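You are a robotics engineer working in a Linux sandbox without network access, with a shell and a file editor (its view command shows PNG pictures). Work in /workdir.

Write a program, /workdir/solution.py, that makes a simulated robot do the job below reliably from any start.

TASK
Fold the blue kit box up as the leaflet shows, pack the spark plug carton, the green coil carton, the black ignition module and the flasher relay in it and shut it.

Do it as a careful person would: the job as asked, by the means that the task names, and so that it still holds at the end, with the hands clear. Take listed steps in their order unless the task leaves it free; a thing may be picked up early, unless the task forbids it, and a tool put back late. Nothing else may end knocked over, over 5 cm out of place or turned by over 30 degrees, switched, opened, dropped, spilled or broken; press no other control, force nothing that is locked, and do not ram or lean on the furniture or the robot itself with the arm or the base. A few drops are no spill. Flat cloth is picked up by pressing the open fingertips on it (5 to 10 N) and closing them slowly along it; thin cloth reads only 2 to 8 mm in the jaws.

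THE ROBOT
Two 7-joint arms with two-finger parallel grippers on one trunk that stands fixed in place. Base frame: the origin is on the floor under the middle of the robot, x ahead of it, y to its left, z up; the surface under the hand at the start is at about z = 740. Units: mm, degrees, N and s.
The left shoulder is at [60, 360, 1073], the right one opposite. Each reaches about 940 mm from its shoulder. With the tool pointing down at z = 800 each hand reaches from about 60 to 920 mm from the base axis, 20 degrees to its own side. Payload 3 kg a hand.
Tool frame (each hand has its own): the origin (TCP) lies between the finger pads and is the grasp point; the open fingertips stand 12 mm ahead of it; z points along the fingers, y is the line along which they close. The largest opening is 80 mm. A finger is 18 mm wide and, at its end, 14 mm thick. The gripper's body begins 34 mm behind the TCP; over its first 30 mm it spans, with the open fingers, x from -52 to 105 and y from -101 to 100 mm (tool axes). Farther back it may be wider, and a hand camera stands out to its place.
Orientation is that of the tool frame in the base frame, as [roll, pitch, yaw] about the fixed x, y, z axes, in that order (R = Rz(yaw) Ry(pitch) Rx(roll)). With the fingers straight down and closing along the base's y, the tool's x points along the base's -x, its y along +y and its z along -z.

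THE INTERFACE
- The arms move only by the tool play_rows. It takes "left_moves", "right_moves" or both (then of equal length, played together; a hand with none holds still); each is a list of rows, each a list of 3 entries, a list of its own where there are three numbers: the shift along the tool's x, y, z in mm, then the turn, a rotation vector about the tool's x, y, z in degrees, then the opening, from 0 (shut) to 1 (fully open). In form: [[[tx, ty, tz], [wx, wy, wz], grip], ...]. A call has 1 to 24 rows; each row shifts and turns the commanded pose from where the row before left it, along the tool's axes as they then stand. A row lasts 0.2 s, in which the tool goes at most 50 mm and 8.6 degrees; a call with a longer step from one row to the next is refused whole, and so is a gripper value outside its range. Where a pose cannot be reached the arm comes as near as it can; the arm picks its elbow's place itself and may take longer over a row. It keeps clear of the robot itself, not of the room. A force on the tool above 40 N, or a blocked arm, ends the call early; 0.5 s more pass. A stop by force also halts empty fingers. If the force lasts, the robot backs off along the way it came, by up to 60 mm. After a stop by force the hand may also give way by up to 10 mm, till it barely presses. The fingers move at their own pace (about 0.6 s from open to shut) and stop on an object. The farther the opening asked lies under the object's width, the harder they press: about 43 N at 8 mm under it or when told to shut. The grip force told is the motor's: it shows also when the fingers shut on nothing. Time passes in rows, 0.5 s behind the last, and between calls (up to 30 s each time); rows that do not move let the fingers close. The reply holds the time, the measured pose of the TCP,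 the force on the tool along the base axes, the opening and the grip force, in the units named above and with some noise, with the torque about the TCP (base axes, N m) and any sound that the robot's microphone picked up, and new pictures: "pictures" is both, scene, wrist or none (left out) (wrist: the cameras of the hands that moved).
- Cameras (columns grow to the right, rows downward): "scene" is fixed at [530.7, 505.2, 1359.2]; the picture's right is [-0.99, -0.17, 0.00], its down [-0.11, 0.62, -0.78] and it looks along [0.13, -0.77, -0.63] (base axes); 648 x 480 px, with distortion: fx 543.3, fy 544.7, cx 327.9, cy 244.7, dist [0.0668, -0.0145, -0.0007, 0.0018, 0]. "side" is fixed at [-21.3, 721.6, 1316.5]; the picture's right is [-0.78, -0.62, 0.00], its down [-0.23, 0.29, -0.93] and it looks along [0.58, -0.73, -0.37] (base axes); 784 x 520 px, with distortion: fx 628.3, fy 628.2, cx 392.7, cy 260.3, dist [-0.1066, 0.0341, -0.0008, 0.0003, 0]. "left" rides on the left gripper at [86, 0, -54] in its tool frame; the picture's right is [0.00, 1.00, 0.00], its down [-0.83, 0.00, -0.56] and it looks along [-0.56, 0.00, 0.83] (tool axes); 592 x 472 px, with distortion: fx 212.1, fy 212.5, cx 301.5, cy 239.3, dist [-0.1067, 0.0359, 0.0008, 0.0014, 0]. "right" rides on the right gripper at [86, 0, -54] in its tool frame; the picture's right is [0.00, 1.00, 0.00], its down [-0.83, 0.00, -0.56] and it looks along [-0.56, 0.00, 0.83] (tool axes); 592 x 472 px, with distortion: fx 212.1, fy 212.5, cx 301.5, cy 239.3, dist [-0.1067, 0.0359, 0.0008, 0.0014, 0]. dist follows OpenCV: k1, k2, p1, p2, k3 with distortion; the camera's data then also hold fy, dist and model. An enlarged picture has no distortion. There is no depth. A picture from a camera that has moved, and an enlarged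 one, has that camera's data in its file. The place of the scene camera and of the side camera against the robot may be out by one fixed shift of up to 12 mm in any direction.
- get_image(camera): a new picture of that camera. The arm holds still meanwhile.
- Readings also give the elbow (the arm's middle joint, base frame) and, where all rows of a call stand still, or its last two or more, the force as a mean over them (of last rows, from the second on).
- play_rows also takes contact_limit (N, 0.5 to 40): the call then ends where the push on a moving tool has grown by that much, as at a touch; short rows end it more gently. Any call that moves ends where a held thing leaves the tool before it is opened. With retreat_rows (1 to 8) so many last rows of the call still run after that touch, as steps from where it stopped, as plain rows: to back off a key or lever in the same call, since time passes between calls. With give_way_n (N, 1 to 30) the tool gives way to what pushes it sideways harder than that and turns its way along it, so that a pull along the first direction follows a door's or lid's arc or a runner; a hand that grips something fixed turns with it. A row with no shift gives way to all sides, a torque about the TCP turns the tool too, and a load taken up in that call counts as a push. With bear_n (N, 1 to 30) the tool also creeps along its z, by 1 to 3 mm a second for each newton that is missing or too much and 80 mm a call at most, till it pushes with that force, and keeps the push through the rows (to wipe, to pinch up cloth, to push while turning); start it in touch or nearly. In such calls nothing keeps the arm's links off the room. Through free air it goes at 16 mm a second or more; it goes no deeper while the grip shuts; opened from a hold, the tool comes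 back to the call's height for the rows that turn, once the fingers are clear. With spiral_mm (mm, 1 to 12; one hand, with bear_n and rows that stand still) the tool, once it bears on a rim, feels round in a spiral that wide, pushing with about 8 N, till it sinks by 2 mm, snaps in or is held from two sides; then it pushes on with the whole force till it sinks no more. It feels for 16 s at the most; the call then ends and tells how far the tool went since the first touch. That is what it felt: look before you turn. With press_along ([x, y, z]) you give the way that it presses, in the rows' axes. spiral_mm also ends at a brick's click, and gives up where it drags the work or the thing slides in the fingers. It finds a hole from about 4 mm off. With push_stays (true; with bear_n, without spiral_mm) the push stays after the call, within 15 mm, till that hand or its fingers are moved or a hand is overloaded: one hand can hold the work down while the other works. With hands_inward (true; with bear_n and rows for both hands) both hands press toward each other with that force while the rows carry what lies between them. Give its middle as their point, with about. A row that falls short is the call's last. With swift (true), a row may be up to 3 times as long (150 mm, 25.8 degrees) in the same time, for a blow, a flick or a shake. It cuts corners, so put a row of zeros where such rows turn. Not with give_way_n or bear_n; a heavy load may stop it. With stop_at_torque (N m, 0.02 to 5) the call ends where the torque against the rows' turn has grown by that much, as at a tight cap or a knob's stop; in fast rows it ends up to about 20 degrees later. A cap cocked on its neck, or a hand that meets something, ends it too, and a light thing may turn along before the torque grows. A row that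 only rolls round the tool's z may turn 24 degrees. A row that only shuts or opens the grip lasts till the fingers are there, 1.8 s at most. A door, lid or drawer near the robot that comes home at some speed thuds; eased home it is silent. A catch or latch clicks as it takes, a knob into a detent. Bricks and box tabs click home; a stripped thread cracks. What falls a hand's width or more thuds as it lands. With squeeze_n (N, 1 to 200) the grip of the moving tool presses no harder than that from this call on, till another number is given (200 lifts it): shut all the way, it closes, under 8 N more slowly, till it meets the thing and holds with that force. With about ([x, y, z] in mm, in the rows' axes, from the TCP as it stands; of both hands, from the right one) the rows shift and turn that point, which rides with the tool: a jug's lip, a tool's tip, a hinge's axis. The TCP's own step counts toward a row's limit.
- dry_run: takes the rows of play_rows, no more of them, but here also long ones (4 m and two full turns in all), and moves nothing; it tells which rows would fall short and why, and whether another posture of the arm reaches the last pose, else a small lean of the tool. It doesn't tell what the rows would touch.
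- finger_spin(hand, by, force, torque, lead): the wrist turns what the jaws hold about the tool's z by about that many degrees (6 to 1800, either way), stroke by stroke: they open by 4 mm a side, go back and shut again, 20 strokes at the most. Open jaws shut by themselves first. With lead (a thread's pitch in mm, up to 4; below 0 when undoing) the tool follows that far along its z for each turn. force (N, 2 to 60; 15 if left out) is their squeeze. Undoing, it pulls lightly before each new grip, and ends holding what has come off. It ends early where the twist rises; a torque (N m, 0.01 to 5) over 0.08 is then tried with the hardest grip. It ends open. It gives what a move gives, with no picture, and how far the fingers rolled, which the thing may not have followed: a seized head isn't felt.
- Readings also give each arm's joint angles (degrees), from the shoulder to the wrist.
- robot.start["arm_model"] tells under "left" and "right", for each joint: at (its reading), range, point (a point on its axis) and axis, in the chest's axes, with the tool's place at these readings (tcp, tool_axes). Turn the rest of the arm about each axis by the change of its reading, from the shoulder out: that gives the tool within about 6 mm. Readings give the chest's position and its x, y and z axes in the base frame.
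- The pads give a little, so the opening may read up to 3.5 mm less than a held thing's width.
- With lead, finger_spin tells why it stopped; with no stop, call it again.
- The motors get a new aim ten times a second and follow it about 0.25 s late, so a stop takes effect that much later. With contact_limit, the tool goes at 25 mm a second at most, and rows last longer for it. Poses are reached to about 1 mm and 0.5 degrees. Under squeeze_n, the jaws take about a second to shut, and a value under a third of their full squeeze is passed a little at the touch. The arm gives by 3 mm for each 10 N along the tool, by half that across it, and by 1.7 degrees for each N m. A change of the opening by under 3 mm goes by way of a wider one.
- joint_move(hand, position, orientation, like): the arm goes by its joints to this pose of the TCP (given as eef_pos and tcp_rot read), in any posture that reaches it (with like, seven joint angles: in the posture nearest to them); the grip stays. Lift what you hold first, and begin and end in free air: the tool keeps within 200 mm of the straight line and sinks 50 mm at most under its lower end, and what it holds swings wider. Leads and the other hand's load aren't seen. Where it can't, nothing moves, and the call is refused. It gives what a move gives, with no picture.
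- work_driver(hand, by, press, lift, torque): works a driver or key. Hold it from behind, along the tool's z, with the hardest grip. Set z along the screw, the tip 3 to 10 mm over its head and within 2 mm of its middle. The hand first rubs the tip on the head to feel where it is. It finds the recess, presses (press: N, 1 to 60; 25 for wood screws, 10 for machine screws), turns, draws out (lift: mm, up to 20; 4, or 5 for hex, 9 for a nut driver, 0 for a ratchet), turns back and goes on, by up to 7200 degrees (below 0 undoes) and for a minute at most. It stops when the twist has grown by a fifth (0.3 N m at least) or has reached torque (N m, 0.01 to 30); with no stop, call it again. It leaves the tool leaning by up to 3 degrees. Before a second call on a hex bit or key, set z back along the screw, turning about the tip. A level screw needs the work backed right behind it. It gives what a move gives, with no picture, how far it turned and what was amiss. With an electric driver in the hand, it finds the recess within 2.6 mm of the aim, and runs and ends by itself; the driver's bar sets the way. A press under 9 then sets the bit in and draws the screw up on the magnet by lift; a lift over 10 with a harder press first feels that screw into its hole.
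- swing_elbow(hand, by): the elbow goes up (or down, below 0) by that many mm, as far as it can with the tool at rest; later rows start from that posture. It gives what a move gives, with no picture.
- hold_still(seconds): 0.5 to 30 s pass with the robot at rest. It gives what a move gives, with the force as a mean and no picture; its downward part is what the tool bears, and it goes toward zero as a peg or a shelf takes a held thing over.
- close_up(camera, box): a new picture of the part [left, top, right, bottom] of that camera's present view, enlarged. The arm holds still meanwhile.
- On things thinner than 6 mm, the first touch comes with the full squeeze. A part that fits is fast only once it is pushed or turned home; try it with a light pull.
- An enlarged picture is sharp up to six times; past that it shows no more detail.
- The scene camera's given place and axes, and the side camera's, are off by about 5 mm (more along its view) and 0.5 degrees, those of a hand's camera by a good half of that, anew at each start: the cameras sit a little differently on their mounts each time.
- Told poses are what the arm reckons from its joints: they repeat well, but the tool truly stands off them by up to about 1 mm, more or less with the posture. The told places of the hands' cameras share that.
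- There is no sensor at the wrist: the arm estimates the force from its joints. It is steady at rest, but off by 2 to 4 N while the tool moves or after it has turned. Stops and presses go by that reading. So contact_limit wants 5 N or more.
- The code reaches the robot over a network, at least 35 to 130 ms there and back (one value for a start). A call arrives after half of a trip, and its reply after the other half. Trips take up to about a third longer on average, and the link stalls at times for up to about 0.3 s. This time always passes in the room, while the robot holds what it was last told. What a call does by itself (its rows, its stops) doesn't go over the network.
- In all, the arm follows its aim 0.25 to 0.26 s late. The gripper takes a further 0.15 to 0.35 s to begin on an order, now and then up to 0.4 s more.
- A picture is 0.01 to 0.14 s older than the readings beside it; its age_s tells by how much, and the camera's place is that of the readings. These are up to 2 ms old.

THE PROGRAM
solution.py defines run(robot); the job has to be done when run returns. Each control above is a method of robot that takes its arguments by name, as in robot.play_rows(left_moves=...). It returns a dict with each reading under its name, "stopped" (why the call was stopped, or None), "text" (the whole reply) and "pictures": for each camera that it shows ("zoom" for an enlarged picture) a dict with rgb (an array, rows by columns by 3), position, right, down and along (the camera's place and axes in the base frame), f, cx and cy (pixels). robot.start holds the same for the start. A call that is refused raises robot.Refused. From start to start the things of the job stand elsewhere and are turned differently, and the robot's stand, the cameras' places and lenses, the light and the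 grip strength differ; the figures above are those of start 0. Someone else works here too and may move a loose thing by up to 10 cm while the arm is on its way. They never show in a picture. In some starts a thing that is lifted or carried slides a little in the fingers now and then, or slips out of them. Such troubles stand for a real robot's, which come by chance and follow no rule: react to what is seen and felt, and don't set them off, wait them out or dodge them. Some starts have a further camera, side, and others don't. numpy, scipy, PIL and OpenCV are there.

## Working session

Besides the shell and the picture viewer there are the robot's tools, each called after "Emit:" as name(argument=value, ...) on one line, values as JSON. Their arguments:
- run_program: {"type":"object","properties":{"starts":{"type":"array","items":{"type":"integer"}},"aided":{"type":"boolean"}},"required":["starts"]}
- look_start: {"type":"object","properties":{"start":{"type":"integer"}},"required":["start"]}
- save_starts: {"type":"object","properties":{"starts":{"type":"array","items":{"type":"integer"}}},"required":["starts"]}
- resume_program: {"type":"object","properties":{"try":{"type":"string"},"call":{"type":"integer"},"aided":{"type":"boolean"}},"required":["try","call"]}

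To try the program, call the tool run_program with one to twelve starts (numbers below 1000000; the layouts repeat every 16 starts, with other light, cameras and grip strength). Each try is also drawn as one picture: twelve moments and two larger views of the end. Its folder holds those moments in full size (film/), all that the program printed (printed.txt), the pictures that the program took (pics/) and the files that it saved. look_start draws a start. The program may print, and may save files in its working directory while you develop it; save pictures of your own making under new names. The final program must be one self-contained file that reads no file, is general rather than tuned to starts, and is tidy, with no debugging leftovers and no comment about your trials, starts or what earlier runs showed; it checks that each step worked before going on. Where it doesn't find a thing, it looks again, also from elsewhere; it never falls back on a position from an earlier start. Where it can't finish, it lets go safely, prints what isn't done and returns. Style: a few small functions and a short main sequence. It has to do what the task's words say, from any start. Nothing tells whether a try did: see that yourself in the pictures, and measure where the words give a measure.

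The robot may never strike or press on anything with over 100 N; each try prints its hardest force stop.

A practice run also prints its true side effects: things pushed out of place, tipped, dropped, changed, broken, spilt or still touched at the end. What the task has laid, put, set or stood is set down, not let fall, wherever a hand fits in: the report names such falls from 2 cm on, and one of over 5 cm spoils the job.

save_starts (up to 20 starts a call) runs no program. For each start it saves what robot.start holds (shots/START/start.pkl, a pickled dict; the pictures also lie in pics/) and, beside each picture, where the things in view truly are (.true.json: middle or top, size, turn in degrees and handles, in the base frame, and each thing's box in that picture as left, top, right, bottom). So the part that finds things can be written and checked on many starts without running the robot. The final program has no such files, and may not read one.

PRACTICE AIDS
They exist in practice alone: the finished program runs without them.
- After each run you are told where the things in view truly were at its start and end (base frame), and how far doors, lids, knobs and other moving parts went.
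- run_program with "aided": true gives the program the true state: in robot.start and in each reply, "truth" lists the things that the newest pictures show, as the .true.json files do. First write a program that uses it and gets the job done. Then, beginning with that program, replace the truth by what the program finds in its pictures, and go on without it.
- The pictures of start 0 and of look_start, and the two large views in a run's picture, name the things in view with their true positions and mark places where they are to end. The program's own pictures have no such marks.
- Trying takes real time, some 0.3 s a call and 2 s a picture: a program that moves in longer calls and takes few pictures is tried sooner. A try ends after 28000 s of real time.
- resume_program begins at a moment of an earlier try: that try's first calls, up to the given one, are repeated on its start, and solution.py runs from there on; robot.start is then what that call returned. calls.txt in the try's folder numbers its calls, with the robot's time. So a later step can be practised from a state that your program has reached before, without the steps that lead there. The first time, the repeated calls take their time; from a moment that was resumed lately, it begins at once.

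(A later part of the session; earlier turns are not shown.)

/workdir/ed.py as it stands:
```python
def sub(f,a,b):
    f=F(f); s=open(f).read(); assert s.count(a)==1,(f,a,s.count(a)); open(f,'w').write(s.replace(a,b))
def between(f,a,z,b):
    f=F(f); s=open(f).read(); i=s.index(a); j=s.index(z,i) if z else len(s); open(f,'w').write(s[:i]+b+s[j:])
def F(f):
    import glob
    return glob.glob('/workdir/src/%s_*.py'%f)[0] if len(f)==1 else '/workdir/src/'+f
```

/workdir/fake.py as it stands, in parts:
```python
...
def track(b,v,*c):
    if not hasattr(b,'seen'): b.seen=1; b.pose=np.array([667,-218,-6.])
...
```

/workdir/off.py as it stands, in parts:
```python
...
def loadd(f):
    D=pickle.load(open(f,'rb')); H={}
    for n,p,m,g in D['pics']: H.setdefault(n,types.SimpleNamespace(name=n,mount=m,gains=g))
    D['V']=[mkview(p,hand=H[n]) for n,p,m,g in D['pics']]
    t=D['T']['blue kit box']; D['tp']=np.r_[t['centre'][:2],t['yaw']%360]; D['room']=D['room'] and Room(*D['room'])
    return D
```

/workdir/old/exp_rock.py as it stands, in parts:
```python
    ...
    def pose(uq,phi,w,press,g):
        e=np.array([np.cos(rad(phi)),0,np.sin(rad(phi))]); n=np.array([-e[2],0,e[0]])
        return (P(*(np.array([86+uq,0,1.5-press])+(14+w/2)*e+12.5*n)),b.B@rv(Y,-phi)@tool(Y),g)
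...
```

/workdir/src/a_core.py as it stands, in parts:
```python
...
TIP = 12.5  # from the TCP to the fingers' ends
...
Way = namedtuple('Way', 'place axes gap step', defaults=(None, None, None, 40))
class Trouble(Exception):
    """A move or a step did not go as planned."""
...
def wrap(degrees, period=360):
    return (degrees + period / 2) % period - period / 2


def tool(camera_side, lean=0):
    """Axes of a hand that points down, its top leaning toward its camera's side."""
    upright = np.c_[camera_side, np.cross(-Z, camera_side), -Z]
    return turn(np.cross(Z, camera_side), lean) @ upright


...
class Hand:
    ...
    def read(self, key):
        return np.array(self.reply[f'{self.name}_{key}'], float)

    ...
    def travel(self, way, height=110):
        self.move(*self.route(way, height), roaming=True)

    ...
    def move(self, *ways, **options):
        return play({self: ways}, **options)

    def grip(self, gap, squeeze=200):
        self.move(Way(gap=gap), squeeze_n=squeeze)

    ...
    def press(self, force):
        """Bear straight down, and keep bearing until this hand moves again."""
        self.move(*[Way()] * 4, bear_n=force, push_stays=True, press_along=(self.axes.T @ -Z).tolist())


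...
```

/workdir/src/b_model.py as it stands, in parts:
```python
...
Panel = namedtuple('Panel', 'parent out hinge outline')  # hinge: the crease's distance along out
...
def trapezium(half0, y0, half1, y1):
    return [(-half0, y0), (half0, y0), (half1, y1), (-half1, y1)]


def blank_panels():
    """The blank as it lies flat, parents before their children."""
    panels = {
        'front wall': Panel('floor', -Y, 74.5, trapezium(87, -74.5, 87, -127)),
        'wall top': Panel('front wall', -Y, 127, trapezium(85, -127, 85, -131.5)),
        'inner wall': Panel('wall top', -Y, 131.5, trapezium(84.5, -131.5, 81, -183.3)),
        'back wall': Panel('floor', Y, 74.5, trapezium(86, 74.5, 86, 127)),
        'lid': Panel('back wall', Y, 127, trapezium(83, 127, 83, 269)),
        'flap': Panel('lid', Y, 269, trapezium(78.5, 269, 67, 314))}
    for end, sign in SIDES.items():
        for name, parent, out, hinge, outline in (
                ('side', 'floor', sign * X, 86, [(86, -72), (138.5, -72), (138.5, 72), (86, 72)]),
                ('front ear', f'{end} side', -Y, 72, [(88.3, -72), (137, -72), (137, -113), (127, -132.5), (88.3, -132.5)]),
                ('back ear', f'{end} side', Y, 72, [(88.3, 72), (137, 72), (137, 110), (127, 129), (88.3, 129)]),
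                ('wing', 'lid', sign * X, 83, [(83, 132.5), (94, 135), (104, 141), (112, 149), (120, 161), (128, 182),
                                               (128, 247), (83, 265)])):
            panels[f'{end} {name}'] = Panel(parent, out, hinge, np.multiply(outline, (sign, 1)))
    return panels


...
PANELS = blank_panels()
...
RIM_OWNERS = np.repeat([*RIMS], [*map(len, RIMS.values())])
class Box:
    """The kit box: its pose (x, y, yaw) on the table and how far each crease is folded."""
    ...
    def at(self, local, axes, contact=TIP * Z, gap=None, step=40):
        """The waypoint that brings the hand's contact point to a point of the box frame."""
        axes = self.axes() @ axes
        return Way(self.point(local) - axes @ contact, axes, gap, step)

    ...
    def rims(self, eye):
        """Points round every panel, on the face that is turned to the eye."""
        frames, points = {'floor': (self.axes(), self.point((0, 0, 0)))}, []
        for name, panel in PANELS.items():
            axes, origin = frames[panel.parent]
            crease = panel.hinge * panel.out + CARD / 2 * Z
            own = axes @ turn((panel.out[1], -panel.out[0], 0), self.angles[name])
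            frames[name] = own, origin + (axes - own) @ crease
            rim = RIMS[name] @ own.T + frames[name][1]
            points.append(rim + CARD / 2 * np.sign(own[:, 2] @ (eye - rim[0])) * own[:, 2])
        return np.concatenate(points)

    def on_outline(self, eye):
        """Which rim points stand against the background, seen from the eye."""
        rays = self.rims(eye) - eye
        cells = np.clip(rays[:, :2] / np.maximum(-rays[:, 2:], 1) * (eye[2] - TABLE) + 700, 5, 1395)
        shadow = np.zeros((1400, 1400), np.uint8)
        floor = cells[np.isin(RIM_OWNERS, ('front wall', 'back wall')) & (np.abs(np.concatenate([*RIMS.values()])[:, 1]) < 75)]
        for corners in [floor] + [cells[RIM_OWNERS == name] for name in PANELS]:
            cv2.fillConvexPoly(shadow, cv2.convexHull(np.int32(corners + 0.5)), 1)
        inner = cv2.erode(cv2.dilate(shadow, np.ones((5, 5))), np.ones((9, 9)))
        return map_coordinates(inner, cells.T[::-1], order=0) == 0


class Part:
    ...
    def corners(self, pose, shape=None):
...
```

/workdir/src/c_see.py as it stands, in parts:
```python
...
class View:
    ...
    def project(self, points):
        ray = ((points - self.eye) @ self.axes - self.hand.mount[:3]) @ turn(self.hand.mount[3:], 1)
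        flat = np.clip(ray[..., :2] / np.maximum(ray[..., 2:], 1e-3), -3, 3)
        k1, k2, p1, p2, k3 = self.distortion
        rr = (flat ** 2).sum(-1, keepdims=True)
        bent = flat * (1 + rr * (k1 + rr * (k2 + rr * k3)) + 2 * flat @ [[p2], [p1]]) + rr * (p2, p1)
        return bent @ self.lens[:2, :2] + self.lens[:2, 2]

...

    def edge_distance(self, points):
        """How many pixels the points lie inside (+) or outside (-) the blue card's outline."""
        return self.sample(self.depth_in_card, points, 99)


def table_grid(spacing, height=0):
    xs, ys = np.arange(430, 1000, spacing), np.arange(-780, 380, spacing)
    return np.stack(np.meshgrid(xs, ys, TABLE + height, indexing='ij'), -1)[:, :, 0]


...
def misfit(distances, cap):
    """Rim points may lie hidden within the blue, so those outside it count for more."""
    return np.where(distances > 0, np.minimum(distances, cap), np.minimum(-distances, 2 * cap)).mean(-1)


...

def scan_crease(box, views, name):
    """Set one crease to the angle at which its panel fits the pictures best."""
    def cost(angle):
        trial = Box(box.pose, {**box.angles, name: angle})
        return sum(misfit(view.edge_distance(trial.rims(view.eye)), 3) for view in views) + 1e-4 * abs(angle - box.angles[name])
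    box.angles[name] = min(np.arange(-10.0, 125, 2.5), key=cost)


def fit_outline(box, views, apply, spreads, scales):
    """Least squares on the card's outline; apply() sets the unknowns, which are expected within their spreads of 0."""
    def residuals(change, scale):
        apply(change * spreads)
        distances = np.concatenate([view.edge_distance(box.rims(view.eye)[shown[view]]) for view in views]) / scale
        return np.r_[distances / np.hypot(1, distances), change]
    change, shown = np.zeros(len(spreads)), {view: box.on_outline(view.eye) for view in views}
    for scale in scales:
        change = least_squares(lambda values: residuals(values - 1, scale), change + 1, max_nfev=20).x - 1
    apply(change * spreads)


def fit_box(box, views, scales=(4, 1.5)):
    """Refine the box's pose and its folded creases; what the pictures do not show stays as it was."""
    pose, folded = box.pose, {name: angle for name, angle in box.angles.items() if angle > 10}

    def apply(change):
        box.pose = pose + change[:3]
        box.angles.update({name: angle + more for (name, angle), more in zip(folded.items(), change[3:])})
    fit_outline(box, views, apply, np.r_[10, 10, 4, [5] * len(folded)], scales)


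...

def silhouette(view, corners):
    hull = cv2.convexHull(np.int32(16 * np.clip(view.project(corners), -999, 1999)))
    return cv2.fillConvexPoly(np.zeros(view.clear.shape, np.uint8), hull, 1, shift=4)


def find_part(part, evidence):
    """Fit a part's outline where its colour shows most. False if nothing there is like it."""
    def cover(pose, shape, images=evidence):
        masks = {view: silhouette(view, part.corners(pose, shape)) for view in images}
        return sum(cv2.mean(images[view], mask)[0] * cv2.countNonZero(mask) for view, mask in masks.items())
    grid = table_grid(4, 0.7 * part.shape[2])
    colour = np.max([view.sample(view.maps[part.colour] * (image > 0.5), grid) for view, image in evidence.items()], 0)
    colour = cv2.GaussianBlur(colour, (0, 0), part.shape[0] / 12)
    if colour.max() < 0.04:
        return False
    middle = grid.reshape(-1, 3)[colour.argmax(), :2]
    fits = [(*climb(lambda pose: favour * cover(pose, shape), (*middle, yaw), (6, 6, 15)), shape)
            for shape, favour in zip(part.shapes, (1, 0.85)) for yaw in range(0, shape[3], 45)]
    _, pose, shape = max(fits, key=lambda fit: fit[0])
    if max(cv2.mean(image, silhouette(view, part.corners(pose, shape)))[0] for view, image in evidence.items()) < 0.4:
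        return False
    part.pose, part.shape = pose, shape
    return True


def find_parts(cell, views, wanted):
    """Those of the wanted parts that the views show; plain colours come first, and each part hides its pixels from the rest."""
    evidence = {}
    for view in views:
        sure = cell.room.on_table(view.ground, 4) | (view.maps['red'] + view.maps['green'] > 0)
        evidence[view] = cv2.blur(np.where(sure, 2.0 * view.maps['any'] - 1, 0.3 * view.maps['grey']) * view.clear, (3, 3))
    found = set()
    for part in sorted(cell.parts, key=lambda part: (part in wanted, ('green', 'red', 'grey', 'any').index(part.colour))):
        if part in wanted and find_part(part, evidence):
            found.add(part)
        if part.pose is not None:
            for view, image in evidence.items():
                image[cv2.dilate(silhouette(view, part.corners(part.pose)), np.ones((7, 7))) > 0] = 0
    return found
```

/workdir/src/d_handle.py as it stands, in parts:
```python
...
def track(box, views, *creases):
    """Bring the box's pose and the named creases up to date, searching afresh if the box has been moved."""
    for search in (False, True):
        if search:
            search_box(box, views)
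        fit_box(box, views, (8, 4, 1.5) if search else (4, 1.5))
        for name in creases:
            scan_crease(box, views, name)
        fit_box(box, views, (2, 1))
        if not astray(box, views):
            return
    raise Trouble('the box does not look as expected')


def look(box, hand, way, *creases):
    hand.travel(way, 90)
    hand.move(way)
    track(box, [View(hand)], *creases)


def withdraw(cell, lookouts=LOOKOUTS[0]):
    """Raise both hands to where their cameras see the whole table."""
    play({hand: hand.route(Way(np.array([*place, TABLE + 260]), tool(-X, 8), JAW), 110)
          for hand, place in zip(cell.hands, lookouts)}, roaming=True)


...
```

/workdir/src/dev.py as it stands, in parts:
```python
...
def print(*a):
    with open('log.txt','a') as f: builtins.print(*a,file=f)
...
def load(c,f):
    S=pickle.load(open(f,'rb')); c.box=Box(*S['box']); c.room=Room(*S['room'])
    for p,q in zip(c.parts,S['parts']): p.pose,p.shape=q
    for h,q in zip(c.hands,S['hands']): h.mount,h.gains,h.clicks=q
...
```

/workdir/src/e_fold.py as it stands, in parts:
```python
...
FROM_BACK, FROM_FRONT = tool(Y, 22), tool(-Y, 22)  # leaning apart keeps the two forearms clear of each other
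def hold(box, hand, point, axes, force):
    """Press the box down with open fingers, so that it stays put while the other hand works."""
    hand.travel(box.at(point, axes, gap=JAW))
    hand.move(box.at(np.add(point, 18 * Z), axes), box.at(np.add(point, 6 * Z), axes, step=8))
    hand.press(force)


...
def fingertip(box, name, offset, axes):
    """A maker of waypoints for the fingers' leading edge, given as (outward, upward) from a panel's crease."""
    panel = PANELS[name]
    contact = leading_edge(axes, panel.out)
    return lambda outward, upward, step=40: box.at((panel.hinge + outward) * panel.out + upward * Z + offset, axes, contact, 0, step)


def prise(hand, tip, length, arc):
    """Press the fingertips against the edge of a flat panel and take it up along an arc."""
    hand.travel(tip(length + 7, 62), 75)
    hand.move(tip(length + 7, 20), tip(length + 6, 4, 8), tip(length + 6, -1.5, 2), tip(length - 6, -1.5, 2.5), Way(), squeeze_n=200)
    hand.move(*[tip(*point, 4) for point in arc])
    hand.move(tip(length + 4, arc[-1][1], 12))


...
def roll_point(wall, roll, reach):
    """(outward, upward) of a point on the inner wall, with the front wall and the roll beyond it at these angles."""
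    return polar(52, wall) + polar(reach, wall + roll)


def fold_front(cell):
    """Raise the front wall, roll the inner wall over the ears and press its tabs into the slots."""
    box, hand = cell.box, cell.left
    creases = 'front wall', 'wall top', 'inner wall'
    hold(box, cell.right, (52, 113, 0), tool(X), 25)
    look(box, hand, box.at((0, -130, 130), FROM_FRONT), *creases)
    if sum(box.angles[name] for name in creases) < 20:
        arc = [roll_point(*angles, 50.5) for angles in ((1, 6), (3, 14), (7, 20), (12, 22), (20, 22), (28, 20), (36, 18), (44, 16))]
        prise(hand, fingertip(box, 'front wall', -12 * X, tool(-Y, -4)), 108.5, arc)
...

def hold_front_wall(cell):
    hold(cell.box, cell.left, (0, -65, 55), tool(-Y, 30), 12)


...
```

View /workdir/pics/a.png

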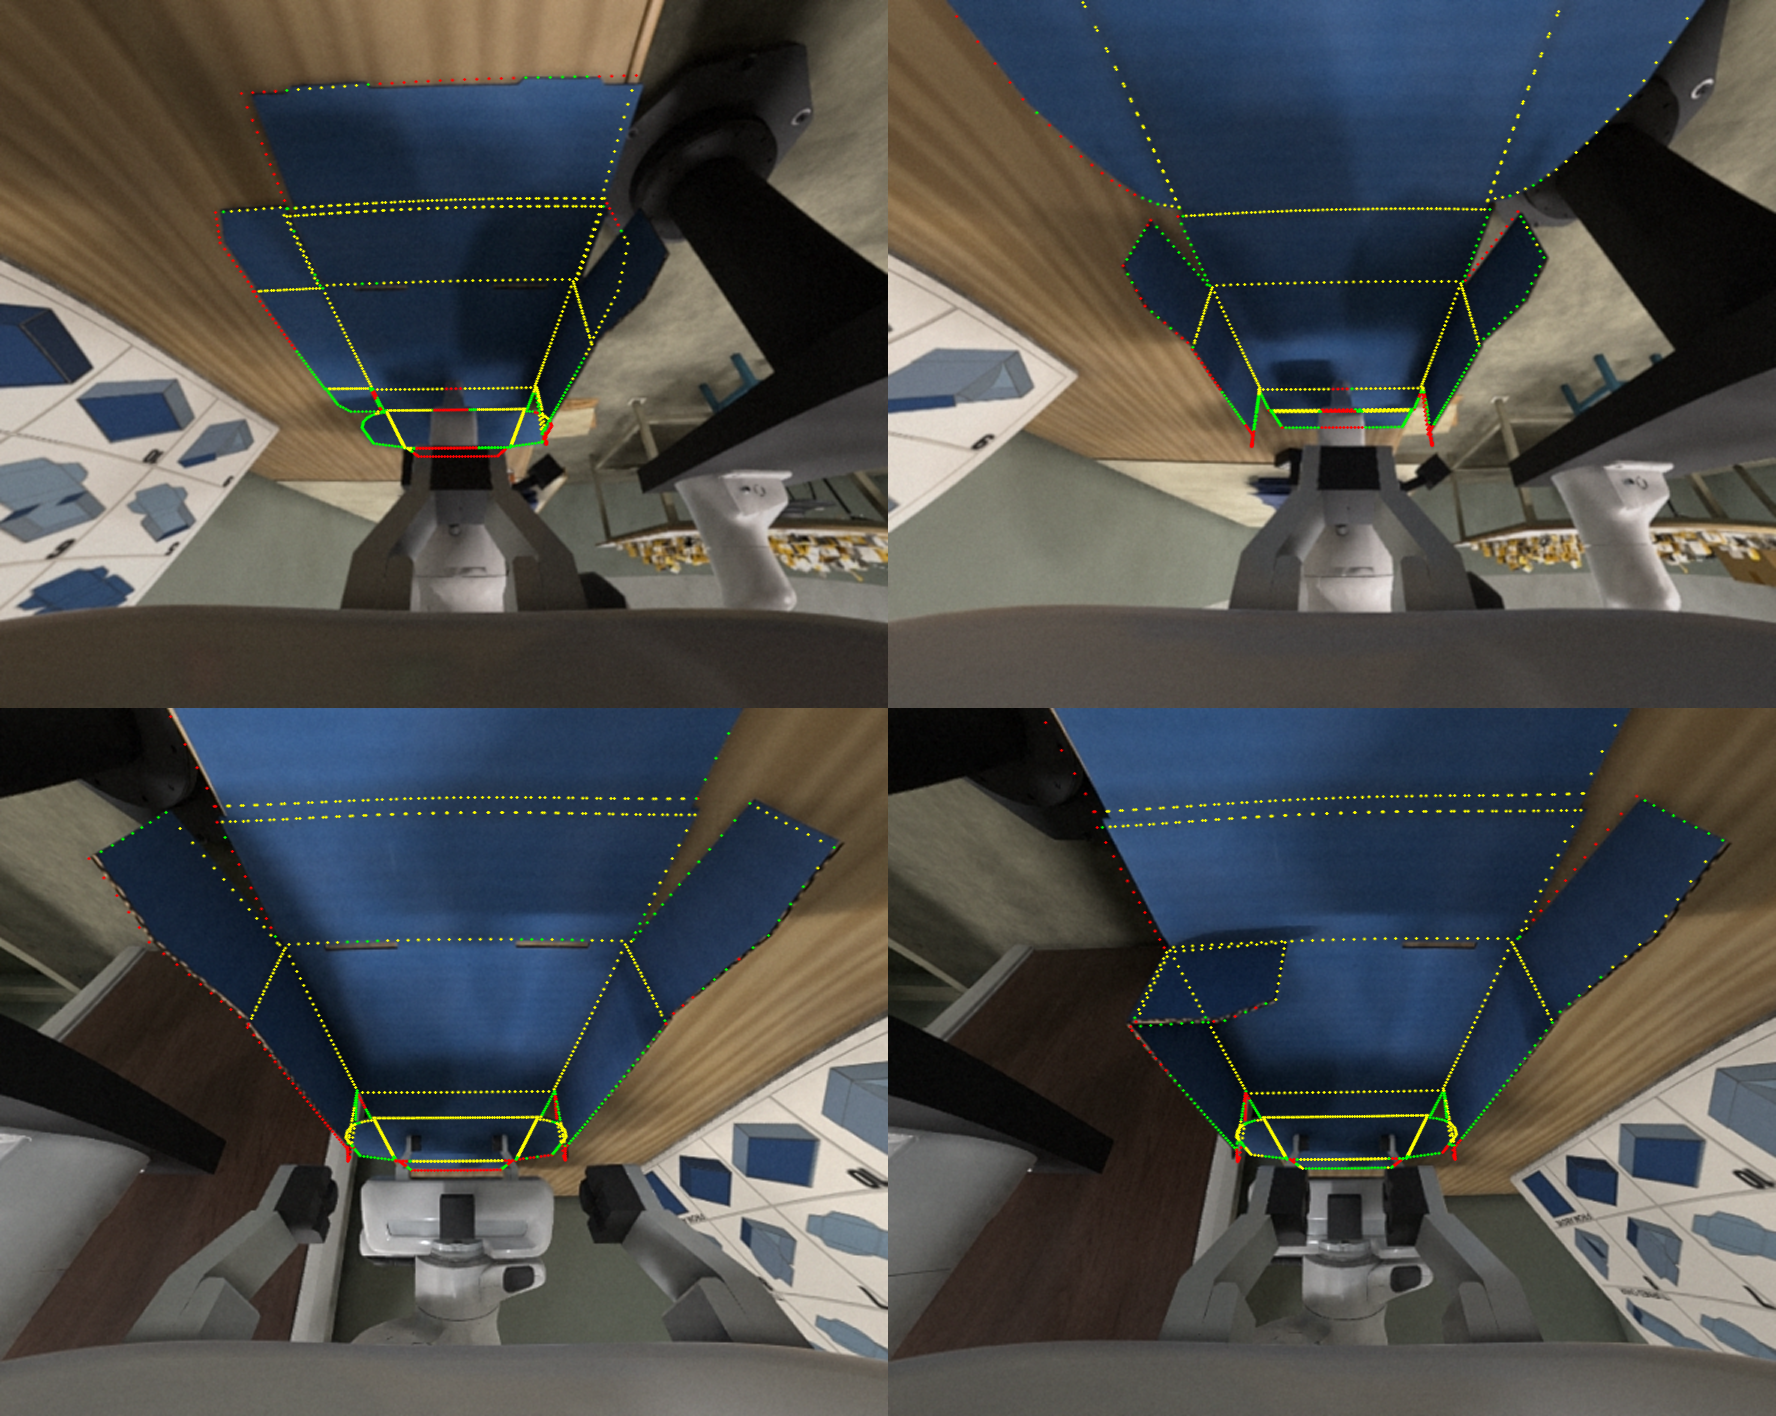

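```bash
cd /workdir && python3 - <<'E'
from ed import *
sub('c','np.arange(-10.0, 125, 2.5)','np.arange(-30.0, 120, 2.5)')
sub('c','if angle > 10}','if abs(angle) > 10}')
sub('d','''        for name in creases:
            scan_crease''','''        for name in creases[:0:-1] + creases:
            scan_crease''')
E
cat > t5.py <<'E'
exec(open('off.py').read())
S={n:''.join(w[0] for w in n.split()).upper() if ' ' in n else n for n in PANELS}; S.update({'far wing':'FWG','near wing':'NWG'})
prev=None
for f in sorted(glob.glob(sys.argv[1]+'/d*_box.pkl')):
    D=loadd(f)
    A={k:(D['T'][k]['now'] if k in D['T'] else 0) for k in PANELS}
    for mode in ('prior','flat','up') if D['creases'] else ('prior',):
        ang=dict(A)
        for k in D['creases']: ang[k]={'prior':D['angles'][k],'flat':0,'up':88 if k==D['creases'][0] else 0}[mode]
        b=Box(D['pose'],ang); t=time.time()
        try: track(b,D['V'],*D['creases'])
        except Trouble as e: print(e)
        print(f[-12:-8],mode,np.round(np.r_[b.pose[:2]-D['tp'][:2],wrap(b.pose[2]-D['tp'][2])],1),' '.join('%s=%.0f/%.0f'%(S[k],a,A[k]) for k,a in b.angles.items() if abs(a)>3 or abs(A[k])>3),'%.1fs'%(time.time()-t))
E
python3 t5.py runs/067_start9
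```

```text
0004 prior [-0.6  2.2 -0.1]  0.2s
0013 prior [-0.8  1.4 -0.4]  0.3s
0013 flat [-0.8  1.4 -0.4]  0.2s
0013 up [-1.2  1.5 -0.3]  0.3s
0024 prior [-1.5  1.7 -0.7] FS=92/90 FFE=-17/0 FBE=-12/-17 0.2s
0024 flat [-1.5  1.7 -0.7] FS=92/90 FFE=-17/0 FBE=-14/-17 0.3s
0024 up [-1.5  1.7 -0.7] FS=92/90 FFE=-17/0 FBE=-12/-17 0.2s
0029 prior [-1.2  1.9 -0.7] FS=92/90 FFE=-17/-17 FBE=-16/-17 0.3s
0045 prior [-0.3  1.1 -0.4] FS=91/90 FFE=-18/-17 FBE=-16/-17 0.4s
0055 prior [-0.9  0.2 -0.8] FS=91/90 FFE=-16/-17 FBE=-18/-17 0.4s
0055 flat [-0.9  0.2 -0.8] FS=91/90 FFE=-16/-17 FBE=-18/-17 0.5s
0055 up [-0.8  0.6 -0.9] NS=118/0 NFE=40/0 FS=91/90 FFE=-16/-17 FBE=-18/-17 0.5s
0066 prior [-0.5  0.3 -0.1] NS=91/90 NFE=-18/-16 NBE=-17/-16 FS=91/90 FFE=-17/-17 FBE=-17/-17 0.6s
0066 flat [-0.6  0.4 -0.1] NS=-20/90 NFE=-2/-16 NBE=-8/-16 FS=91/90 FFE=-17/-17 FBE=-17/-17 0.5s
0066 up [-0.5  0.3 -0.1] NS=91/90 NFE=-18/-16 NBE=-17/-16 FS=91/90 FFE=-17/-17 FBE=-17/-17 0.6s
0071 prior [0.7 1.7 0.2] NS=91/90 NFE=-17/-16 NBE=-17/-16 FS=93/90 FFE=-19/-17 FBE=-17/-17 0.5s
0082 prior [0.8 1.  0.1] NS=93/90 NFE=-14/-16 NBE=-18/-16 FS=91/90 FFE=-17/-17 FBE=-18/-17 0.2s
0082 flat [0.8 1.  0.1] NS=93/90 NFE=-14/-16 NBE=-18/-16 FS=91/90 FFE=-17/-17 FBE=-18/-17 0.3s
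0082 up [0.8 1.  0.1] NS=93/90 NFE=-14/-16 NBE=-18/-16 FS=91/90 FFE=-17/-17 FBE=-18/-17 0.3s
0094 prior [ 0.5  0.8 -0.8] NS=90/90 NFE=87/88 NBE=-18/-16 FS=91/90 FFE=-17/-17 FBE=-18/-17 0.3s
0094 flat [ 0.4  0.8 -0.7] NS=90/90 NFE=87/88 NBE=-18/-16 FS=91/90 FFE=-17/-17 FBE=-18/-17 0.2s
0094 up [ 0.5  0.8 -0.8] NS=90/90 NFE=87/88 NBE=-18/-16 FS=91/90 FFE=-17/-17 FBE=-18/-17 0.3s
0107 prior [ 0.3  1.1 -1. ] NS=81/90 NFE=82/96 NBE=-16/-16 FS=91/90 FFE=-16/-17 FBE=-18/-17 0.4s
0107 flat [ 0.4  1.1 -0.9] NS=81/90 NFE=82/96 NBE=-16/-16 FS=91/90 FFE=-16/-17 FBE=-18/-17 0.5s
0107 up [ 0.3  1.1 -1. ] NS=81/90 NFE=82/96 NBE=-16/-16 FS=91/90 FFE=-16/-17 FBE=-18/-17 0.5s
0110 prior [ 0.7  3.5 -0.8] NS=80/90 NFE=97/96 NBE=-16/-16 FS=91/90 FFE=95/-17 FBE=-17/-17 0.4s
0110 flat [ 0.7  3.5 -0.8] NS=80/90 NFE=97/96 NBE=-16/-16 FS=91/90 FFE=95/-17 FBE=-17/-17 0.4s
0110 up [ 0.6  3.4 -0.9] NS=80/90 NFE=97/96 NBE=-16/-16 FS=91/90 FFE=93/-17 FBE=-17/-17 0.4s
0124 prior [ 1.6  3.7 -0.2] NS=80/90 NFE=96/96 NBE=-16/-16 FS=90/90 FFE=90/88 FBE=-17/-17 0.6s
0124 flat [ 2.4  3.5 -0.4] NS=79/90 NFE=96/96 NBE=-16/-16 FS=90/90 FFE=45/88 FBE=-17/-17 0.4s
0124 up [ 1.6  3.7 -0.2] NS=80/90 NFE=96/96 NBE=-16/-16 FS=90/90 FFE=90/88 FBE=-17/-17 0.6s
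0131 prior [0.3 1.1 0.1] NS=100/90 NFE=96/96 NBE=-17/-16 FS=91/90 FFE=88/88 FBE=-18/-17 0.4s
0142 prior [ 0.4  1.3 -0.3] NS=80/76 NFE=95/95 NBE=-15/-16 FS=90/90 FFE=87/88 FBE=-16/-17 0.4s
0142 flat [ 0.4  1.3 -0.3] NS=80/76 NFE=95/95 NBE=-15/-16 FS=90/90 FFE=87/88 FBE=-16/-17 0.4s
0142 up [ 0.3  5.  -0.4] FW=99/1 WT=38/-0 IW=90/0 NS=80/76 NFE=96/95 NBE=-13/-16 FS=90/90 FFE=88/88 FBE=-13/-17 0.5s
```

```bash
cd /workdir && python3 - <<'E'
from ed import *
sub('b','''    panels = {
''','''    panels = {
        'floor': Panel('table', Y, 0, trapezium(86, -74.5, 86, 74.5)),
''')
sub('b',"frames, points = {'floor': (","frames, points = {'table': (")
between('b',"        floor = cells[np.isin","        inner =","""        for name in PANELS:
            cv2.fillConvexPoly(shadow, cv2.convexHull(np.int32(cells[RIM_OWNERS == name] + 0.5)), 1)
""")
between('c',"def silhouette(","def find_part(","")
sub('c','''    def edge_distance(self''','''    def silhouette(self, *bodies):
        """A mask of the pixels that these convex sets of points cover."""
        mask = np.zeros(self.clear.shape, np.uint8)
        for body in bodies:
            cv2.fillConvexPoly(mask, cv2.convexHull(np.int32(16 * np.clip(self.project(body), -999, 1999))), 1, shift=4)
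        return mask

    def total(self, image, *bodies):
        mask = self.silhouette(*bodies)
        return cv2.mean(image, mask)[0] * cv2.countNonZero(mask)

    def edge_distance(self''')
between('c',"    def cover(pose","    grid = table_grid(4","""    def cover(pose, shape):
        return sum(view.total(image, part.corners(pose, shape)) for view, image in evidence.items())
""")
sub('c',"silhouette(view, part.corners(pose, shape))","view.silhouette(part.corners(pose, shape))")
sub('c',"silhouette(view, part.corners(part.pose))","view.silhouette(part.corners(part.pose))")
between('c',"def scan_crease","def fit_outline",'''def scan_crease(box, view, name):
    """Set one crease to the angle at which the card covers the blue best, with its rims on the blue's edges."""
    def cost(angle):
        rims = Box(box.pose, {**box.angles, name: angle}).rims(view.eye)
        covered = view.total(blue, *[rims[RIM_OWNERS == panel] for panel in PANELS])
        return len(rims) * misfit(view.edge_distance(rims), 3) - covered / 4 + 0.15 * abs(angle - box.angles[name])
    blue = np.clip(view.depth_in_card, -1, 1)
    box.angles[name] = min(np.arange(-30.0, 120, 2.5), key=cost)


''')
sub('d','''        for name in creases[:0:-1] + creases:
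            scan_crease(box, views, name)''','''        for name in creases * 2:
            scan_crease(box, views[0], name)''')
E
python3 t5.py runs/067_start9
```

```text
0004 prior [-0.6  2.2 -0.1]  0.2s
0013 prior [-1.3  1.5 -0.2]  0.8s
0013 flat [-1.3  1.5 -0.2]  0.7s
0013 up [-1.3  1.5 -0.2]  0.8s
0024 prior [-1.5  1.7 -0.7] FS=92/90 FFE=-17/0 FBE=-12/-17 1.1s
0024 flat [-1.5  1.7 -0.7] FS=92/90 FFE=-17/0 FBE=-12/-17 1.1s
0024 up [-1.5  1.7 -0.7] FS=92/90 FFE=-17/0 FBE=-12/-17 1.0s
0029 prior [-1.2  1.9 -0.8] FS=92/90 FFE=-17/-17 FBE=-16/-17 0.6s
0045 prior [-0.3  1.1 -0.4] FS=91/90 FFE=-18/-17 FBE=-16/-17 0.8s
0055 prior [-0.9  0.2 -0.8] FS=91/90 FFE=-16/-17 FBE=-18/-17 1.9s
0055 flat [-0.9  0.2 -0.8] FS=91/90 FFE=-16/-17 FBE=-18/-17 1.4s
0055 up [-0.8  0.3 -0.8] FS=91/90 FFE=-16/-17 FBE=-17/-17 1.3s
0066 prior [-0.6  0.3 -0.1] NS=91/90 NFE=-18/-16 NBE=-17/-16 FS=91/90 FFE=-17/-17 FBE=-17/-17 1.3s
0066 flat [-0.4  0.6 -0.1] NS=-20/90 NFE=2/-16 NBE=16/-16 FS=91/90 FFE=-17/-17 FBE=-17/-17 1.2s
0066 up [-0.6  0.3 -0.1] NS=91/90 NFE=-18/-16 NBE=-17/-16 FS=91/90 FFE=-17/-17 FBE=-17/-17 1.4s
0071 prior [0.8 1.7 0.2] NS=91/90 NFE=-17/-16 NBE=-17/-16 FS=93/90 FFE=-18/-17 FBE=-17/-17 0.6s
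0082 prior [0.8 1.  0.1] NS=93/90 NFE=-14/-16 NBE=-18/-16 FS=91/90 FFE=-17/-17 FBE=-18/-17 0.6s
0082 flat [0.8 1.  0.1] NS=93/90 NFE=-14/-16 NBE=-18/-16 FS=91/90 FFE=-17/-17 FBE=-18/-17 0.6s
0082 up [0.8 1.  0.1] NS=93/90 NFE=-14/-16 NBE=-18/-16 FS=91/90 FFE=-17/-17 FBE=-18/-17 0.6s
0094 prior [ 0.5  0.8 -0.8] NS=90/90 NFE=87/88 NBE=-18/-16 FS=91/90 FFE=-17/-17 FBE=-18/-17 0.7s
0094 flat [ 0.4  0.8 -0.8] NS=90/90 NFE=42/88 NBE=-17/-16 FS=91/90 FFE=-17/-17 FBE=-18/-17 0.7s
0094 up [ 0.5  0.8 -0.8] NS=90/90 NFE=87/88 NBE=-18/-16 FS=91/90 FFE=-17/-17 FBE=-18/-17 0.6s
0107 prior [ 0.3  1.1 -1. ] NS=81/90 NFE=82/96 NBE=-16/-16 FS=91/90 FFE=-16/-17 FBE=-18/-17 0.6s
0107 flat [ 0.3  1.1 -0.9] NS=81/90 NFE=82/96 NBE=-16/-16 FS=91/90 FFE=-16/-17 FBE=-18/-17 0.7s
0107 up [ 0.3  1.1 -1. ] NS=81/90 NFE=82/96 NBE=-16/-16 FS=91/90 FFE=-16/-17 FBE=-18/-17 0.7s
0110 prior [ 0.6  3.4 -0.9] NS=80/90 NFE=97/96 NBE=-16/-16 FS=91/90 FFE=-18/-17 FBE=-17/-17 0.8s
0110 flat [ 0.6  3.4 -0.9] NS=80/90 NFE=97/96 NBE=-16/-16 FS=91/90 FFE=-18/-17 FBE=-17/-17 0.5s
0110 up [ 0.6  3.4 -0.9] NS=80/90 NFE=97/96 NBE=-16/-16 FS=91/90 FFE=-18/-17 FBE=-17/-17 0.5s
0124 prior [ 2.4  3.4 -0.4] NS=79/90 NFE=96/96 NBE=-16/-16 FS=90/90 FFE=90/88 FBE=-17/-17 0.5s
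0124 flat [ 2.4  3.6 -0.4] NS=79/90 NFE=96/96 NBE=-16/-16 FS=90/90 FFE=45/88 FBE=-17/-17 0.5s
0124 up [ 2.4  3.4 -0.4] NS=79/90 NFE=96/96 NBE=-16/-16 FS=90/90 FFE=90/88 FBE=-17/-17 0.7s
0131 prior [0.3 1.2 0.1] NS=100/90 NFE=95/96 NBE=-17/-16 FS=91/90 FFE=88/88 FBE=-18/-17 0.8s
0142 prior [ 0.   2.1 -0.2] NS=80/76 NFE=95/95 NBE=-15/-16 FS=90/90 FFE=87/88 FBE=-16/-17 1.5s
0142 flat [ 0.   2.1 -0.2] NS=80/76 NFE=95/95 NBE=-15/-16 FS=90/90 FFE=87/88 FBE=-16/-17 1.2s
0142 up [-0.1  2.  -0.2] NS=80/76 NFE=96/95 NBE=-15/-16 FS=89/90 FFE=87/88 FBE=-12/-17 1.0s
```

```bash
cd /workdir && python3 - <<'E'
from ed import *
sub('c',"np.arange(-30.0, 120, 2.5)","np.arange(-30 if 'ear' in name else 0, 120, 2.5)")
between('e','def fold_front(cell)','def hold_front_wall','''def roll_front(box, hand):
    """One finger raises the front wall and rolls the inner wall over the ears; then the jaws draw the two together."""
    def finger(outward, upward, step=6, gap=30):
        return box.at((-12, -74.5 - outward, upward), tool(X), (0, -gap / 2 - 14, TIP), gap, step)
    raising = (15, 0), (17, 14), (22, 28), (30, 30), (40, 30), (50, 30), (60, 30)
    rolling = (70, 30), (80, 30), (90, 30), (90, 50), (90, 70), (90, 90)
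    hand.travel(finger(118, 70), 85)
    hand.move(finger(115, 12, 40), *[finger(*roll_point(wall, roll, 54) - (0, 12)) for wall, roll in raising],
              *[finger(*roll_point(wall, roll, 40) + (0, (roll - 30) / 15)) for wall, roll in rolling],
              finger(-41, 40, 1.5), finger(-41, 26, 4))
    for gap in (24, 18, 13, 8, 4):
        with suppress(Slip):
            hand.move(finger(-12.5 - gap, 26, 4, gap), *[Way()] * 4, squeeze_n=40)
    hand.grip(0, 40)
    hand.grip(16)
    hand.move(finger(-25, 12, 4, 16))
    hand.grip(0, 40)
    hand.grip(24)


def fold_front(cell):
    """Fold the double front wall and press its tabs into their slots."""
    box, hand = cell.box, cell.left
    creases, lookout = ('front wall', 'wall top', 'inner wall'), ((0, -130, 130), FROM_FRONT)
    hold(box, cell.right, (52, 113, 0), tool(X), 25)
    look(box, hand, box.at(*lookout), *creases)
    if sum(box.angles[name] for name in creases) < 20:
        arc = [roll_point(*angles, 50.5) for angles in ((1, 6), (3, 14), (7, 20), (12, 22), (20, 22), (28, 20), (36, 18), (44, 16))]
        prise(hand, fingertip(box, 'front wall', -12 * X, tool(-Y, -4)), 108.5, arc)
    if sum(box.angles[name] for name in creases) < 250:
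        roll_front(box, hand)
    box.angles.update(dict.fromkeys(creases, 90))
    top = box.at((-12, -63, 62), tool(X), gap=0)
    hand.travel(top, 85)
    hand.move(*[Way()] * 4, top, Way(top.place - 5 * Z, step=3))
    hand.press(10)
    withdraw(cell)
    look(box, hand, box.at(*lookout), *creases)
    if hand.clicks < 2 or box.angles['front wall'] < 80:
        raise Trouble('the tabs have not clicked into their slots')


''')
E
python3 fake.py && ./mk 2 99 058_start9
```

```text
373 [ 590. -110.  180.] [array([ 582., -154.,   -0.]), array([587., -92., -90.]), array([536., -91.,  60.]), array([ 642., -105.,   90.])]
```

Emit:
resume_program(try="058_start9", call=77, aided=true)

```text
start 9: the program ran to its end; ended at 122 s after 5 calls; force stops 0; side effects: none; picture: runs/068_start9/film.png
truly, at the start (base frame, mm): blue kit box middle [667.0, -218.0, 741.0], turned -6.0 degrees; spark plug carton middle [727.0, -511.0, 752.0], turned -112.0 degrees; blue kit box inside top [667.0, -217.0, 742.0], turned -6.0 degrees; green coil carton middle [570.0, -546.0, 762.0], turned -95.0 degrees; black ignition module middle [673.0, 182.0, 751.0], turned -128.0 degrees; flasher relay middle [547.0, 131.0, 760.0], turned -85.0 degrees; blue kit box lid flap middle [695.0, 71.0, 741.0], turned to 0.0 degrees (shut 90.0, open 0.0); blue kit box left lid wing middle [584.0, -8.0, 741.0], turned to 0.0 degrees (shut 90.0, open 0.0); blue kit box lid middle [686.0, -22.0, 741.0], turned to 0.0 degrees (shut 90.0, open 0.0); blue kit box left front ear middle [546.0, -308.0, 741.0], turned to -0.0 degrees (shut 90.0, open 0.0); blue kit box left back ear middle [566.0, -108.0, 741.0], turned to 0.0 degrees (shut 90.0, open 0.0); blue kit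 box inner wall middle [652.0, -375.0, 741.0], turned to -0.0 degrees (shut 90.0, open 0.0); blue kit box wall top middle [654.0, -347.0, 741.0], turned to -0.0 degrees (shut 90.0, open 0.0); blue kit box right lid wing middle [789.0, -28.0, 741.0], turned to 0.0 degrees (shut 90.0, open 0.0); blue kit box back wall middle [677.0, -118.0, 741.0], turned to -0.0 degrees (shut 90.0, open 0.0); blue kit box left side middle [555.0, -207.0, 741.0], turned to -0.0 degrees (shut 90.0, open 0.0)
truly, at the end (base frame, mm): blue kit box middle [598.0, -230.0, 741.0], turned -6.0 degrees; spark plug carton middle [726.0, -551.0, 752.0], turned 90.0 degrees; blue kit box inside top [599.0, -228.0, 742.0], turned -6.0 degrees; green coil carton middle [570.0, -546.0, 762.0], turned -95.0 degrees; black ignition module middle [673.0, 182.0, 751.0], turned -128.0 degrees; flasher relay middle [543.0, 190.0, 760.0], turned -56.0 degrees; blue kit box inner wall middle [582.0, -386.0, 741.0], turned to 0.0 degrees (shut 90.0, open 0.0); blue kit box wall top middle [585.0, -358.0, 741.0], turned to 0.0 degrees (shut 90.0, open 0.0); blue kit box front wall middle [588.0, -330.0, 741.0], turned to 0.1 degrees (shut 90.0, open 0.0); blue kit box right front ear middle [699.0, -342.0, 741.0], turned to 0.0 degrees (shut 90.0, open 0.0); blue kit box left front ear middle [477.0, -319.0, 741.0], turned to 0.0 degrees (shut 90.0, open 0.0); blue kit box lid flap middle [628.0, 59.0, 741.0], turned to 0.0 degrees (shut 90.0, open 0.0); blue kit box right side middle [710.0, -241.0, 741.0], turned to 0.1 degrees (shut 90.0, open 0.0); blue kit box left side middle [487.0, -218.0, 741.0], turned to 0.1 degrees (shut 90.0, open 0.0); blue kit box left lid wing middle [517.0, -19.0, 741.0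], turned to 0.1 degrees (shut 90.0, open 0.0); blue kit box lid middle [619.0, -33.0, 741.0], turned to 0.0 degrees (shut 90.0, open 0.0)
truly, parts that move: blue kit box lid flap turns from 90 (shut) to 0 (open) degrees: 0 at the start, 0 to 0 on the way, 0 at the end; blue kit box left lid wing turns from 90 (shut) to 0 (open) degrees: 0 at the start, 0 to 0.1 on the way, 0.1 at the end; blue kit box lid turns from 90 (shut) to 0 (open) degrees: 0 at the start, 0 to 0 on the way, 0 at the end; blue kit box left front ear turns from 90 (shut) to 0 (open) degrees: -0 at the start, -0 to -0 on the way, 0 at the end; blue kit box left back ear turns from 90 (shut) to 0 (open) degrees: 0 at the start, 0 to 0 on the way, 0 at the end; blue kit box inner wall turns from 90 (shut) to 0 (open) degrees: -0 at the start, -0 to -0 on the way, 0 at the end; blue kit box wall top turns from 90 (shut) to 0 (open) degrees: -0 at the start, -0 to -0 on the way, 0 at the end; blue kit box right lid wing turns from 90 (shut) to 0 (open) degrees: 0 at the start, 0 to 0 on the way, 0 at the end
```

```bash
cd /workdir && ./lg 220 'drift|parts fl'
```

```text
/workdir/runs/068_start9
STEP 2 fold_sides #0 t=115 real 0
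  #4 t=122 box lr [ 596.5 -229.4  353.6] err [-1.5  0.6 -0.4] 
#4 5, in fit_outline
    change, shown = np.zeros(len(spreads)), {view: box.on_outline(view.eye) for view in views}
                                                   ~~~~~~~~~~~~~~^^^^^^^^^^
  File "solution.py", line 265, in on_outline
    rays = self.rims(eye) - eye
           ~~~~~~~~~^^^^^
  File "solution.py", line 257, in rims
    own = axes @ turn((panel.out[1], -panel.out[0], 0), self.angles[name])
                                                        ~~~~~~~~~~~^^^^^^
KeyError: 'floor'
```

```bash
cd /workdir && python3 - <<'E'
from ed import *
sub('dev.py',"c.box=Box(*S['box']);","c.box=Box(*S['box']); c.box.angles.setdefault('floor',0);")
E
./mk 2 99 058_start9
```

```text
(no output)
```

Emit:
resume_program(try="058_start9", call=77, aided=true)

```text
start 9: the program ran to its end; ended at 464 s after 171 calls; force stops 0; side effects: none; picture: runs/069_start9/film.png
truly, at the start (base frame, mm): blue kit box middle [667.0, -218.0, 741.0], turned -6.0 degrees; spark plug carton middle [727.0, -511.0, 752.0], turned -112.0 degrees; blue kit box inside top [667.0, -217.0, 742.0], turned -6.0 degrees; green coil carton middle [570.0, -546.0, 762.0], turned -95.0 degrees; black ignition module middle [673.0, 182.0, 751.0], turned -128.0 degrees; flasher relay middle [547.0, 131.0, 760.0], turned -85.0 degrees; blue kit box lid flap middle [695.0, 71.0, 741.0], turned to 0.0 degrees (shut 90.0, open 0.0); blue kit box left lid wing middle [584.0, -8.0, 741.0], turned to 0.0 degrees (shut 90.0, open 0.0); blue kit box lid middle [686.0, -22.0, 741.0], turned to 0.0 degrees (shut 90.0, open 0.0); blue kit box left front ear middle [546.0, -308.0, 741.0], turned to -0.0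 degrees (shut 90.0, open 0.0); blue kit box left back ear middle [566.0, -108.0, 741.0], turned to 0.0 degrees (shut 90.0, open 0.0); blue kit box inner wall middle [652.0, -375.0, 741.0], turned to -0.0 degrees (shut 90.0, open 0.0); blue kit box wall top middle [654.0, -347.0, 741.0], turned to -0.0 degrees (shut 90.0, open 0.0); blue kit box right lid wing middle [789.0, -28.0, 741.0], turned to 0.0 degrees (shut 90.0, open 0.0); blue kit box back wall middle [677.0, -118.0, 741.0], turned to -0.0 degrees (shut 90.0, open 0.0); blue kit box left side middle [555.0, -207.0, 741.0], turned to -0.0 degrees (shut 90.0, open 0.0)
truly, at the end (base frame, mm): blue kit box middle [594.0, -109.0, 741.0], turned -180.0 degrees; spark plug carton middle [726.0, -551.0, 752.0], turned 90.0 degrees; blue kit box inside top [594.0, -110.0, 742.0], turned -180.0 degrees; green coil carton middle [570.0, -546.0, 762.0], turned -95.0 degrees; black ignition module middle [673.0, 182.0, 751.0], turned -128.0 degrees; flasher relay middle [543.0, 190.0, 760.0], turned -56.0 degrees; blue kit box wall top middle [594.0, -36.0, 794.0], turned to 73.1 degrees (shut 90.0, open 0.0); blue kit box front wall middle [594.0, -34.0, 767.0], turned to 89.7 degrees (shut 90.0, open 0.0); blue kit box inner wall middle [594.0, -39.0, 769.0], turned to 105.8 degrees (shut 90.0, open 0.0); blue kit box right front ear middle [537.0, -37.0, 767.0], turned to 89.6 degrees (shut 90.0, open 0.0); blue kit box left front ear middle [651.0, -36.0, 767.0], turned to 89.6 degrees (shut 90.0, open 0.0); blue kit box right side middle [508.0, -109.0, 767.0], turned to 88.8 degrees (shut 90.0, open 0.0); blue kit box left side middle [681.0, -108.0, 767.0], turned to 88.8 degrees (shut 90.0, open 0.0);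 blue kit box lid flap middle [596.0, -399.0, 741.0], turned to 0.1 degrees (shut 90.0, open 0.0); blue kit box back wall middle [595.0, -209.0, 741.0], turned to 0.0 degrees (shut 90.0, open 0.0); blue kit box right back ear middle [498.0, -207.0, 766.0], turned to -21.2 degrees (shut 90.0, open 0.0)
truly, parts that move: blue kit box lid flap turns from 90 (shut) to 0 (open) degrees: 0 at the start, 0 to 0.1 on the way, 0.1 at the end; blue kit box left lid wing turns from 90 (shut) to 0 (open) degrees: 0 at the start, 0 to 0.3 on the way, 0.3 at the end; blue kit box lid turns from 90 (shut) to 0 (open) degrees: 0 at the start, 0 to 4.5 on the way, -0 at the end; blue kit box left front ear turns from 90 (shut) to 0 (open) degrees: -0 at the start, -36.2 to 154.1 on the way, 89.6 at the end; blue kit box left back ear turns from 90 (shut) to 0 (open) degrees: 0 at the start, -36.1 to 0.2 on the way, -16.9 at the end; blue kit box inner wall turns from 90 (shut) to 0 (open) degrees: -0 at the start, -0.2 to 106.4 on the way, 105.8 at the end; blue kit box wall top turns from 90 (shut) to 0 (open) degrees: -0 at the start, -0.5 to 102.2 on the way, 73.1 at the end; blue kit box right lid wing turns from 90 (shut) to 0 (open) degrees: 0 at the start, 0 to 0.4 on the way, 0.4 at the end
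```

```bash
cd /workdir && ./lg 220 'drift|parts fl'
```

```text
/workdir/runs/069_start9
STEP 2 fold_sides #0 t=115 real 0
  #4 t=122 box lr [ 597.6 -227.9  353.9] err [-0.4  2.1 -0.1] 
  #4 parts ignition[674 182 39]e[1 0 -12] flasher[546 191 11]e[3 1 7] coil[568 -545 -6]e[-1 1 -1] spark[725 -551 90]e[0 0 0]
  #13 t=136 box r [ 598.4 -229.5  353.7] err [-0.6  1.5 -0.3] 
    #19 t=154 None [] r [ 531.5 -272.3  774.6] F[-3.1  9.3 15. ] w0.0
  #24 t=174 box r [ 600.9 -230.7  354.3] err [-1.1  1.3 -0.7] FS=92/90 FFE=-18 FBE=-11/-17
  #29 t=182 box lr [ 599.4 -229.1  354.3] err [-1.6  1.9 -0.7] FS=92/90 FFE=-17/-17 FBE=-17
  #29 parts ignition[675 182 39]e[3 0 -12] flasher[546 192 18]e[3 2 0] coil[568 -545 -7]e[-1 1 -2] spark[725 -551 90]e[-1 0 0]
  #45 t=214 box lr [ 589.  -106.3  179.8] err [ 0.   1.7 -0.2] FS=92 FFE=-19/-17 FBE=-18/-17
  #45 parts ignition[674 184 39]e[1 2 -13] flasher[546 191 6]e[3 1 2] coil[568 -545 -6]e[-1 1 -1] spark[725 -552 90]e[0 -1 0]
  #55 t=228 box r [ 588.7 -108.3  179.5] err [-0.3 -0.3 -0.5] FS=91/90 FFE=-17/-17 FBE=-17/-17
    #61 t=246 None [] r [ 526.  -158.   774.5] F[-5.3  6.9 14. ] w0.0
  #66 t=266 box r [ 590.9 -109.3  180. ] err [-1.1 -0.3 -1. ] NS=92/91 NFE=-21/-21 NBE=-21/-21 FS=91/90 FFE=-16/-17 FBE=-17/-17
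STEP 3 fold_front_ears #66 t=266 real 144
  #71 t=272 box lr [ 591.2 -107.5  180.3] err [ 0.2  1.5 -0.7] NS=92 NFE=-22/-21 NBE=-22/-21 FS=92 FFE=-19/-17 FBE=-18
  #71 parts ignition[675 184 41]e[2 3 -11] flasher[546 192 -1]e[3 2 -6] coil[568 -545 -7]e[-1 1 -2] spark[724 -550 90]e[-2 0 0]
  #82 t=289 box l [ 592.4 -107.7  179.9] err [ 1.4  1.3 -1.1] NS=94 NFE=-19 NBE=-18/-21 FS=91 FFE=-16/-17 FBE=-18/-17
  #96 t=323 box l [ 592.1 -107.3  179.8] err [ 0.1  1.7 -0.2] NS=92 NFE=87/87 NBE=-19/-21 FS=91 FFE=-16 FBE=-19/-17
  #99 t=326 box l [ 592.3 -107.7  179.9] err [ 0.3  1.3 -0.1] NS=91 NFE=87/87 NBE=-19/-21 FS=91 FFE=-16 FBE=-19/-17
  #114 t=362 box l [ 593.5 -105.5  179.8] err [ 0.5  3.5 -0.2] NS=92 NFE=87/87 NBE=-19/-21 FS=92 FFE=93/88 FBE=-18/-17
STEP 4 fold_front #114 t=362 real 248
  #122 t=372 box lr [ 592.7 -107.8  180.2] err [-0.3  1.2  0.2] NS=89 NFE=86/87 NBE=-21/-21 FS=92 FFE=90 FBE=-18/-17
  #122 parts ignition[674 184 37]e[1 2 -14] flasher[546 192 0]e[4 2 -4] coil[568 -546 -7]e[-1 0 -2] spark[725 -552 90]e[0 -1 0]
  #133 t=388 box l [ 593.5 -106.8  179.9] err [ 0.5  2.2 -0.1] NS=91/89 NFE=86/87 NBE=-19/-21 FS=91 FFE=89/88 FBE=-16
    CLOSE #146 12 hand/hand door 218
    CLOSE #147 13 hand/hand door 218
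    CLOSE #148 15 hand/hand door 218
    CLOSE #149 15 hand/hand door 218
    CLOSE #154 13 hand/hand door 218
    CLOSE #155 13 hand/hand door 218
    CLOSE #156 14 hand/hand door 218
  #170 t=463 box l [ 595.2 -106.8  179.9] err [ 1.2  2.2 -0.1] FW=91/90 WT=96/73 IW=90/106 NS=92/89 NFE=86/90 NBE=-14/-21 FS=90/89 FFE=89/90 FBE=-16
#170 Traceback (most recent call last):
  File "solution.py", line 1259, in once
    try: step(c)
         ~~~~^^^
  File "solution.py", line 1016, in fold_front
    raise Trouble('the tabs have not clicked into their slots')
<run_path>.Trouble: the tabs have not clicked into their slots
```

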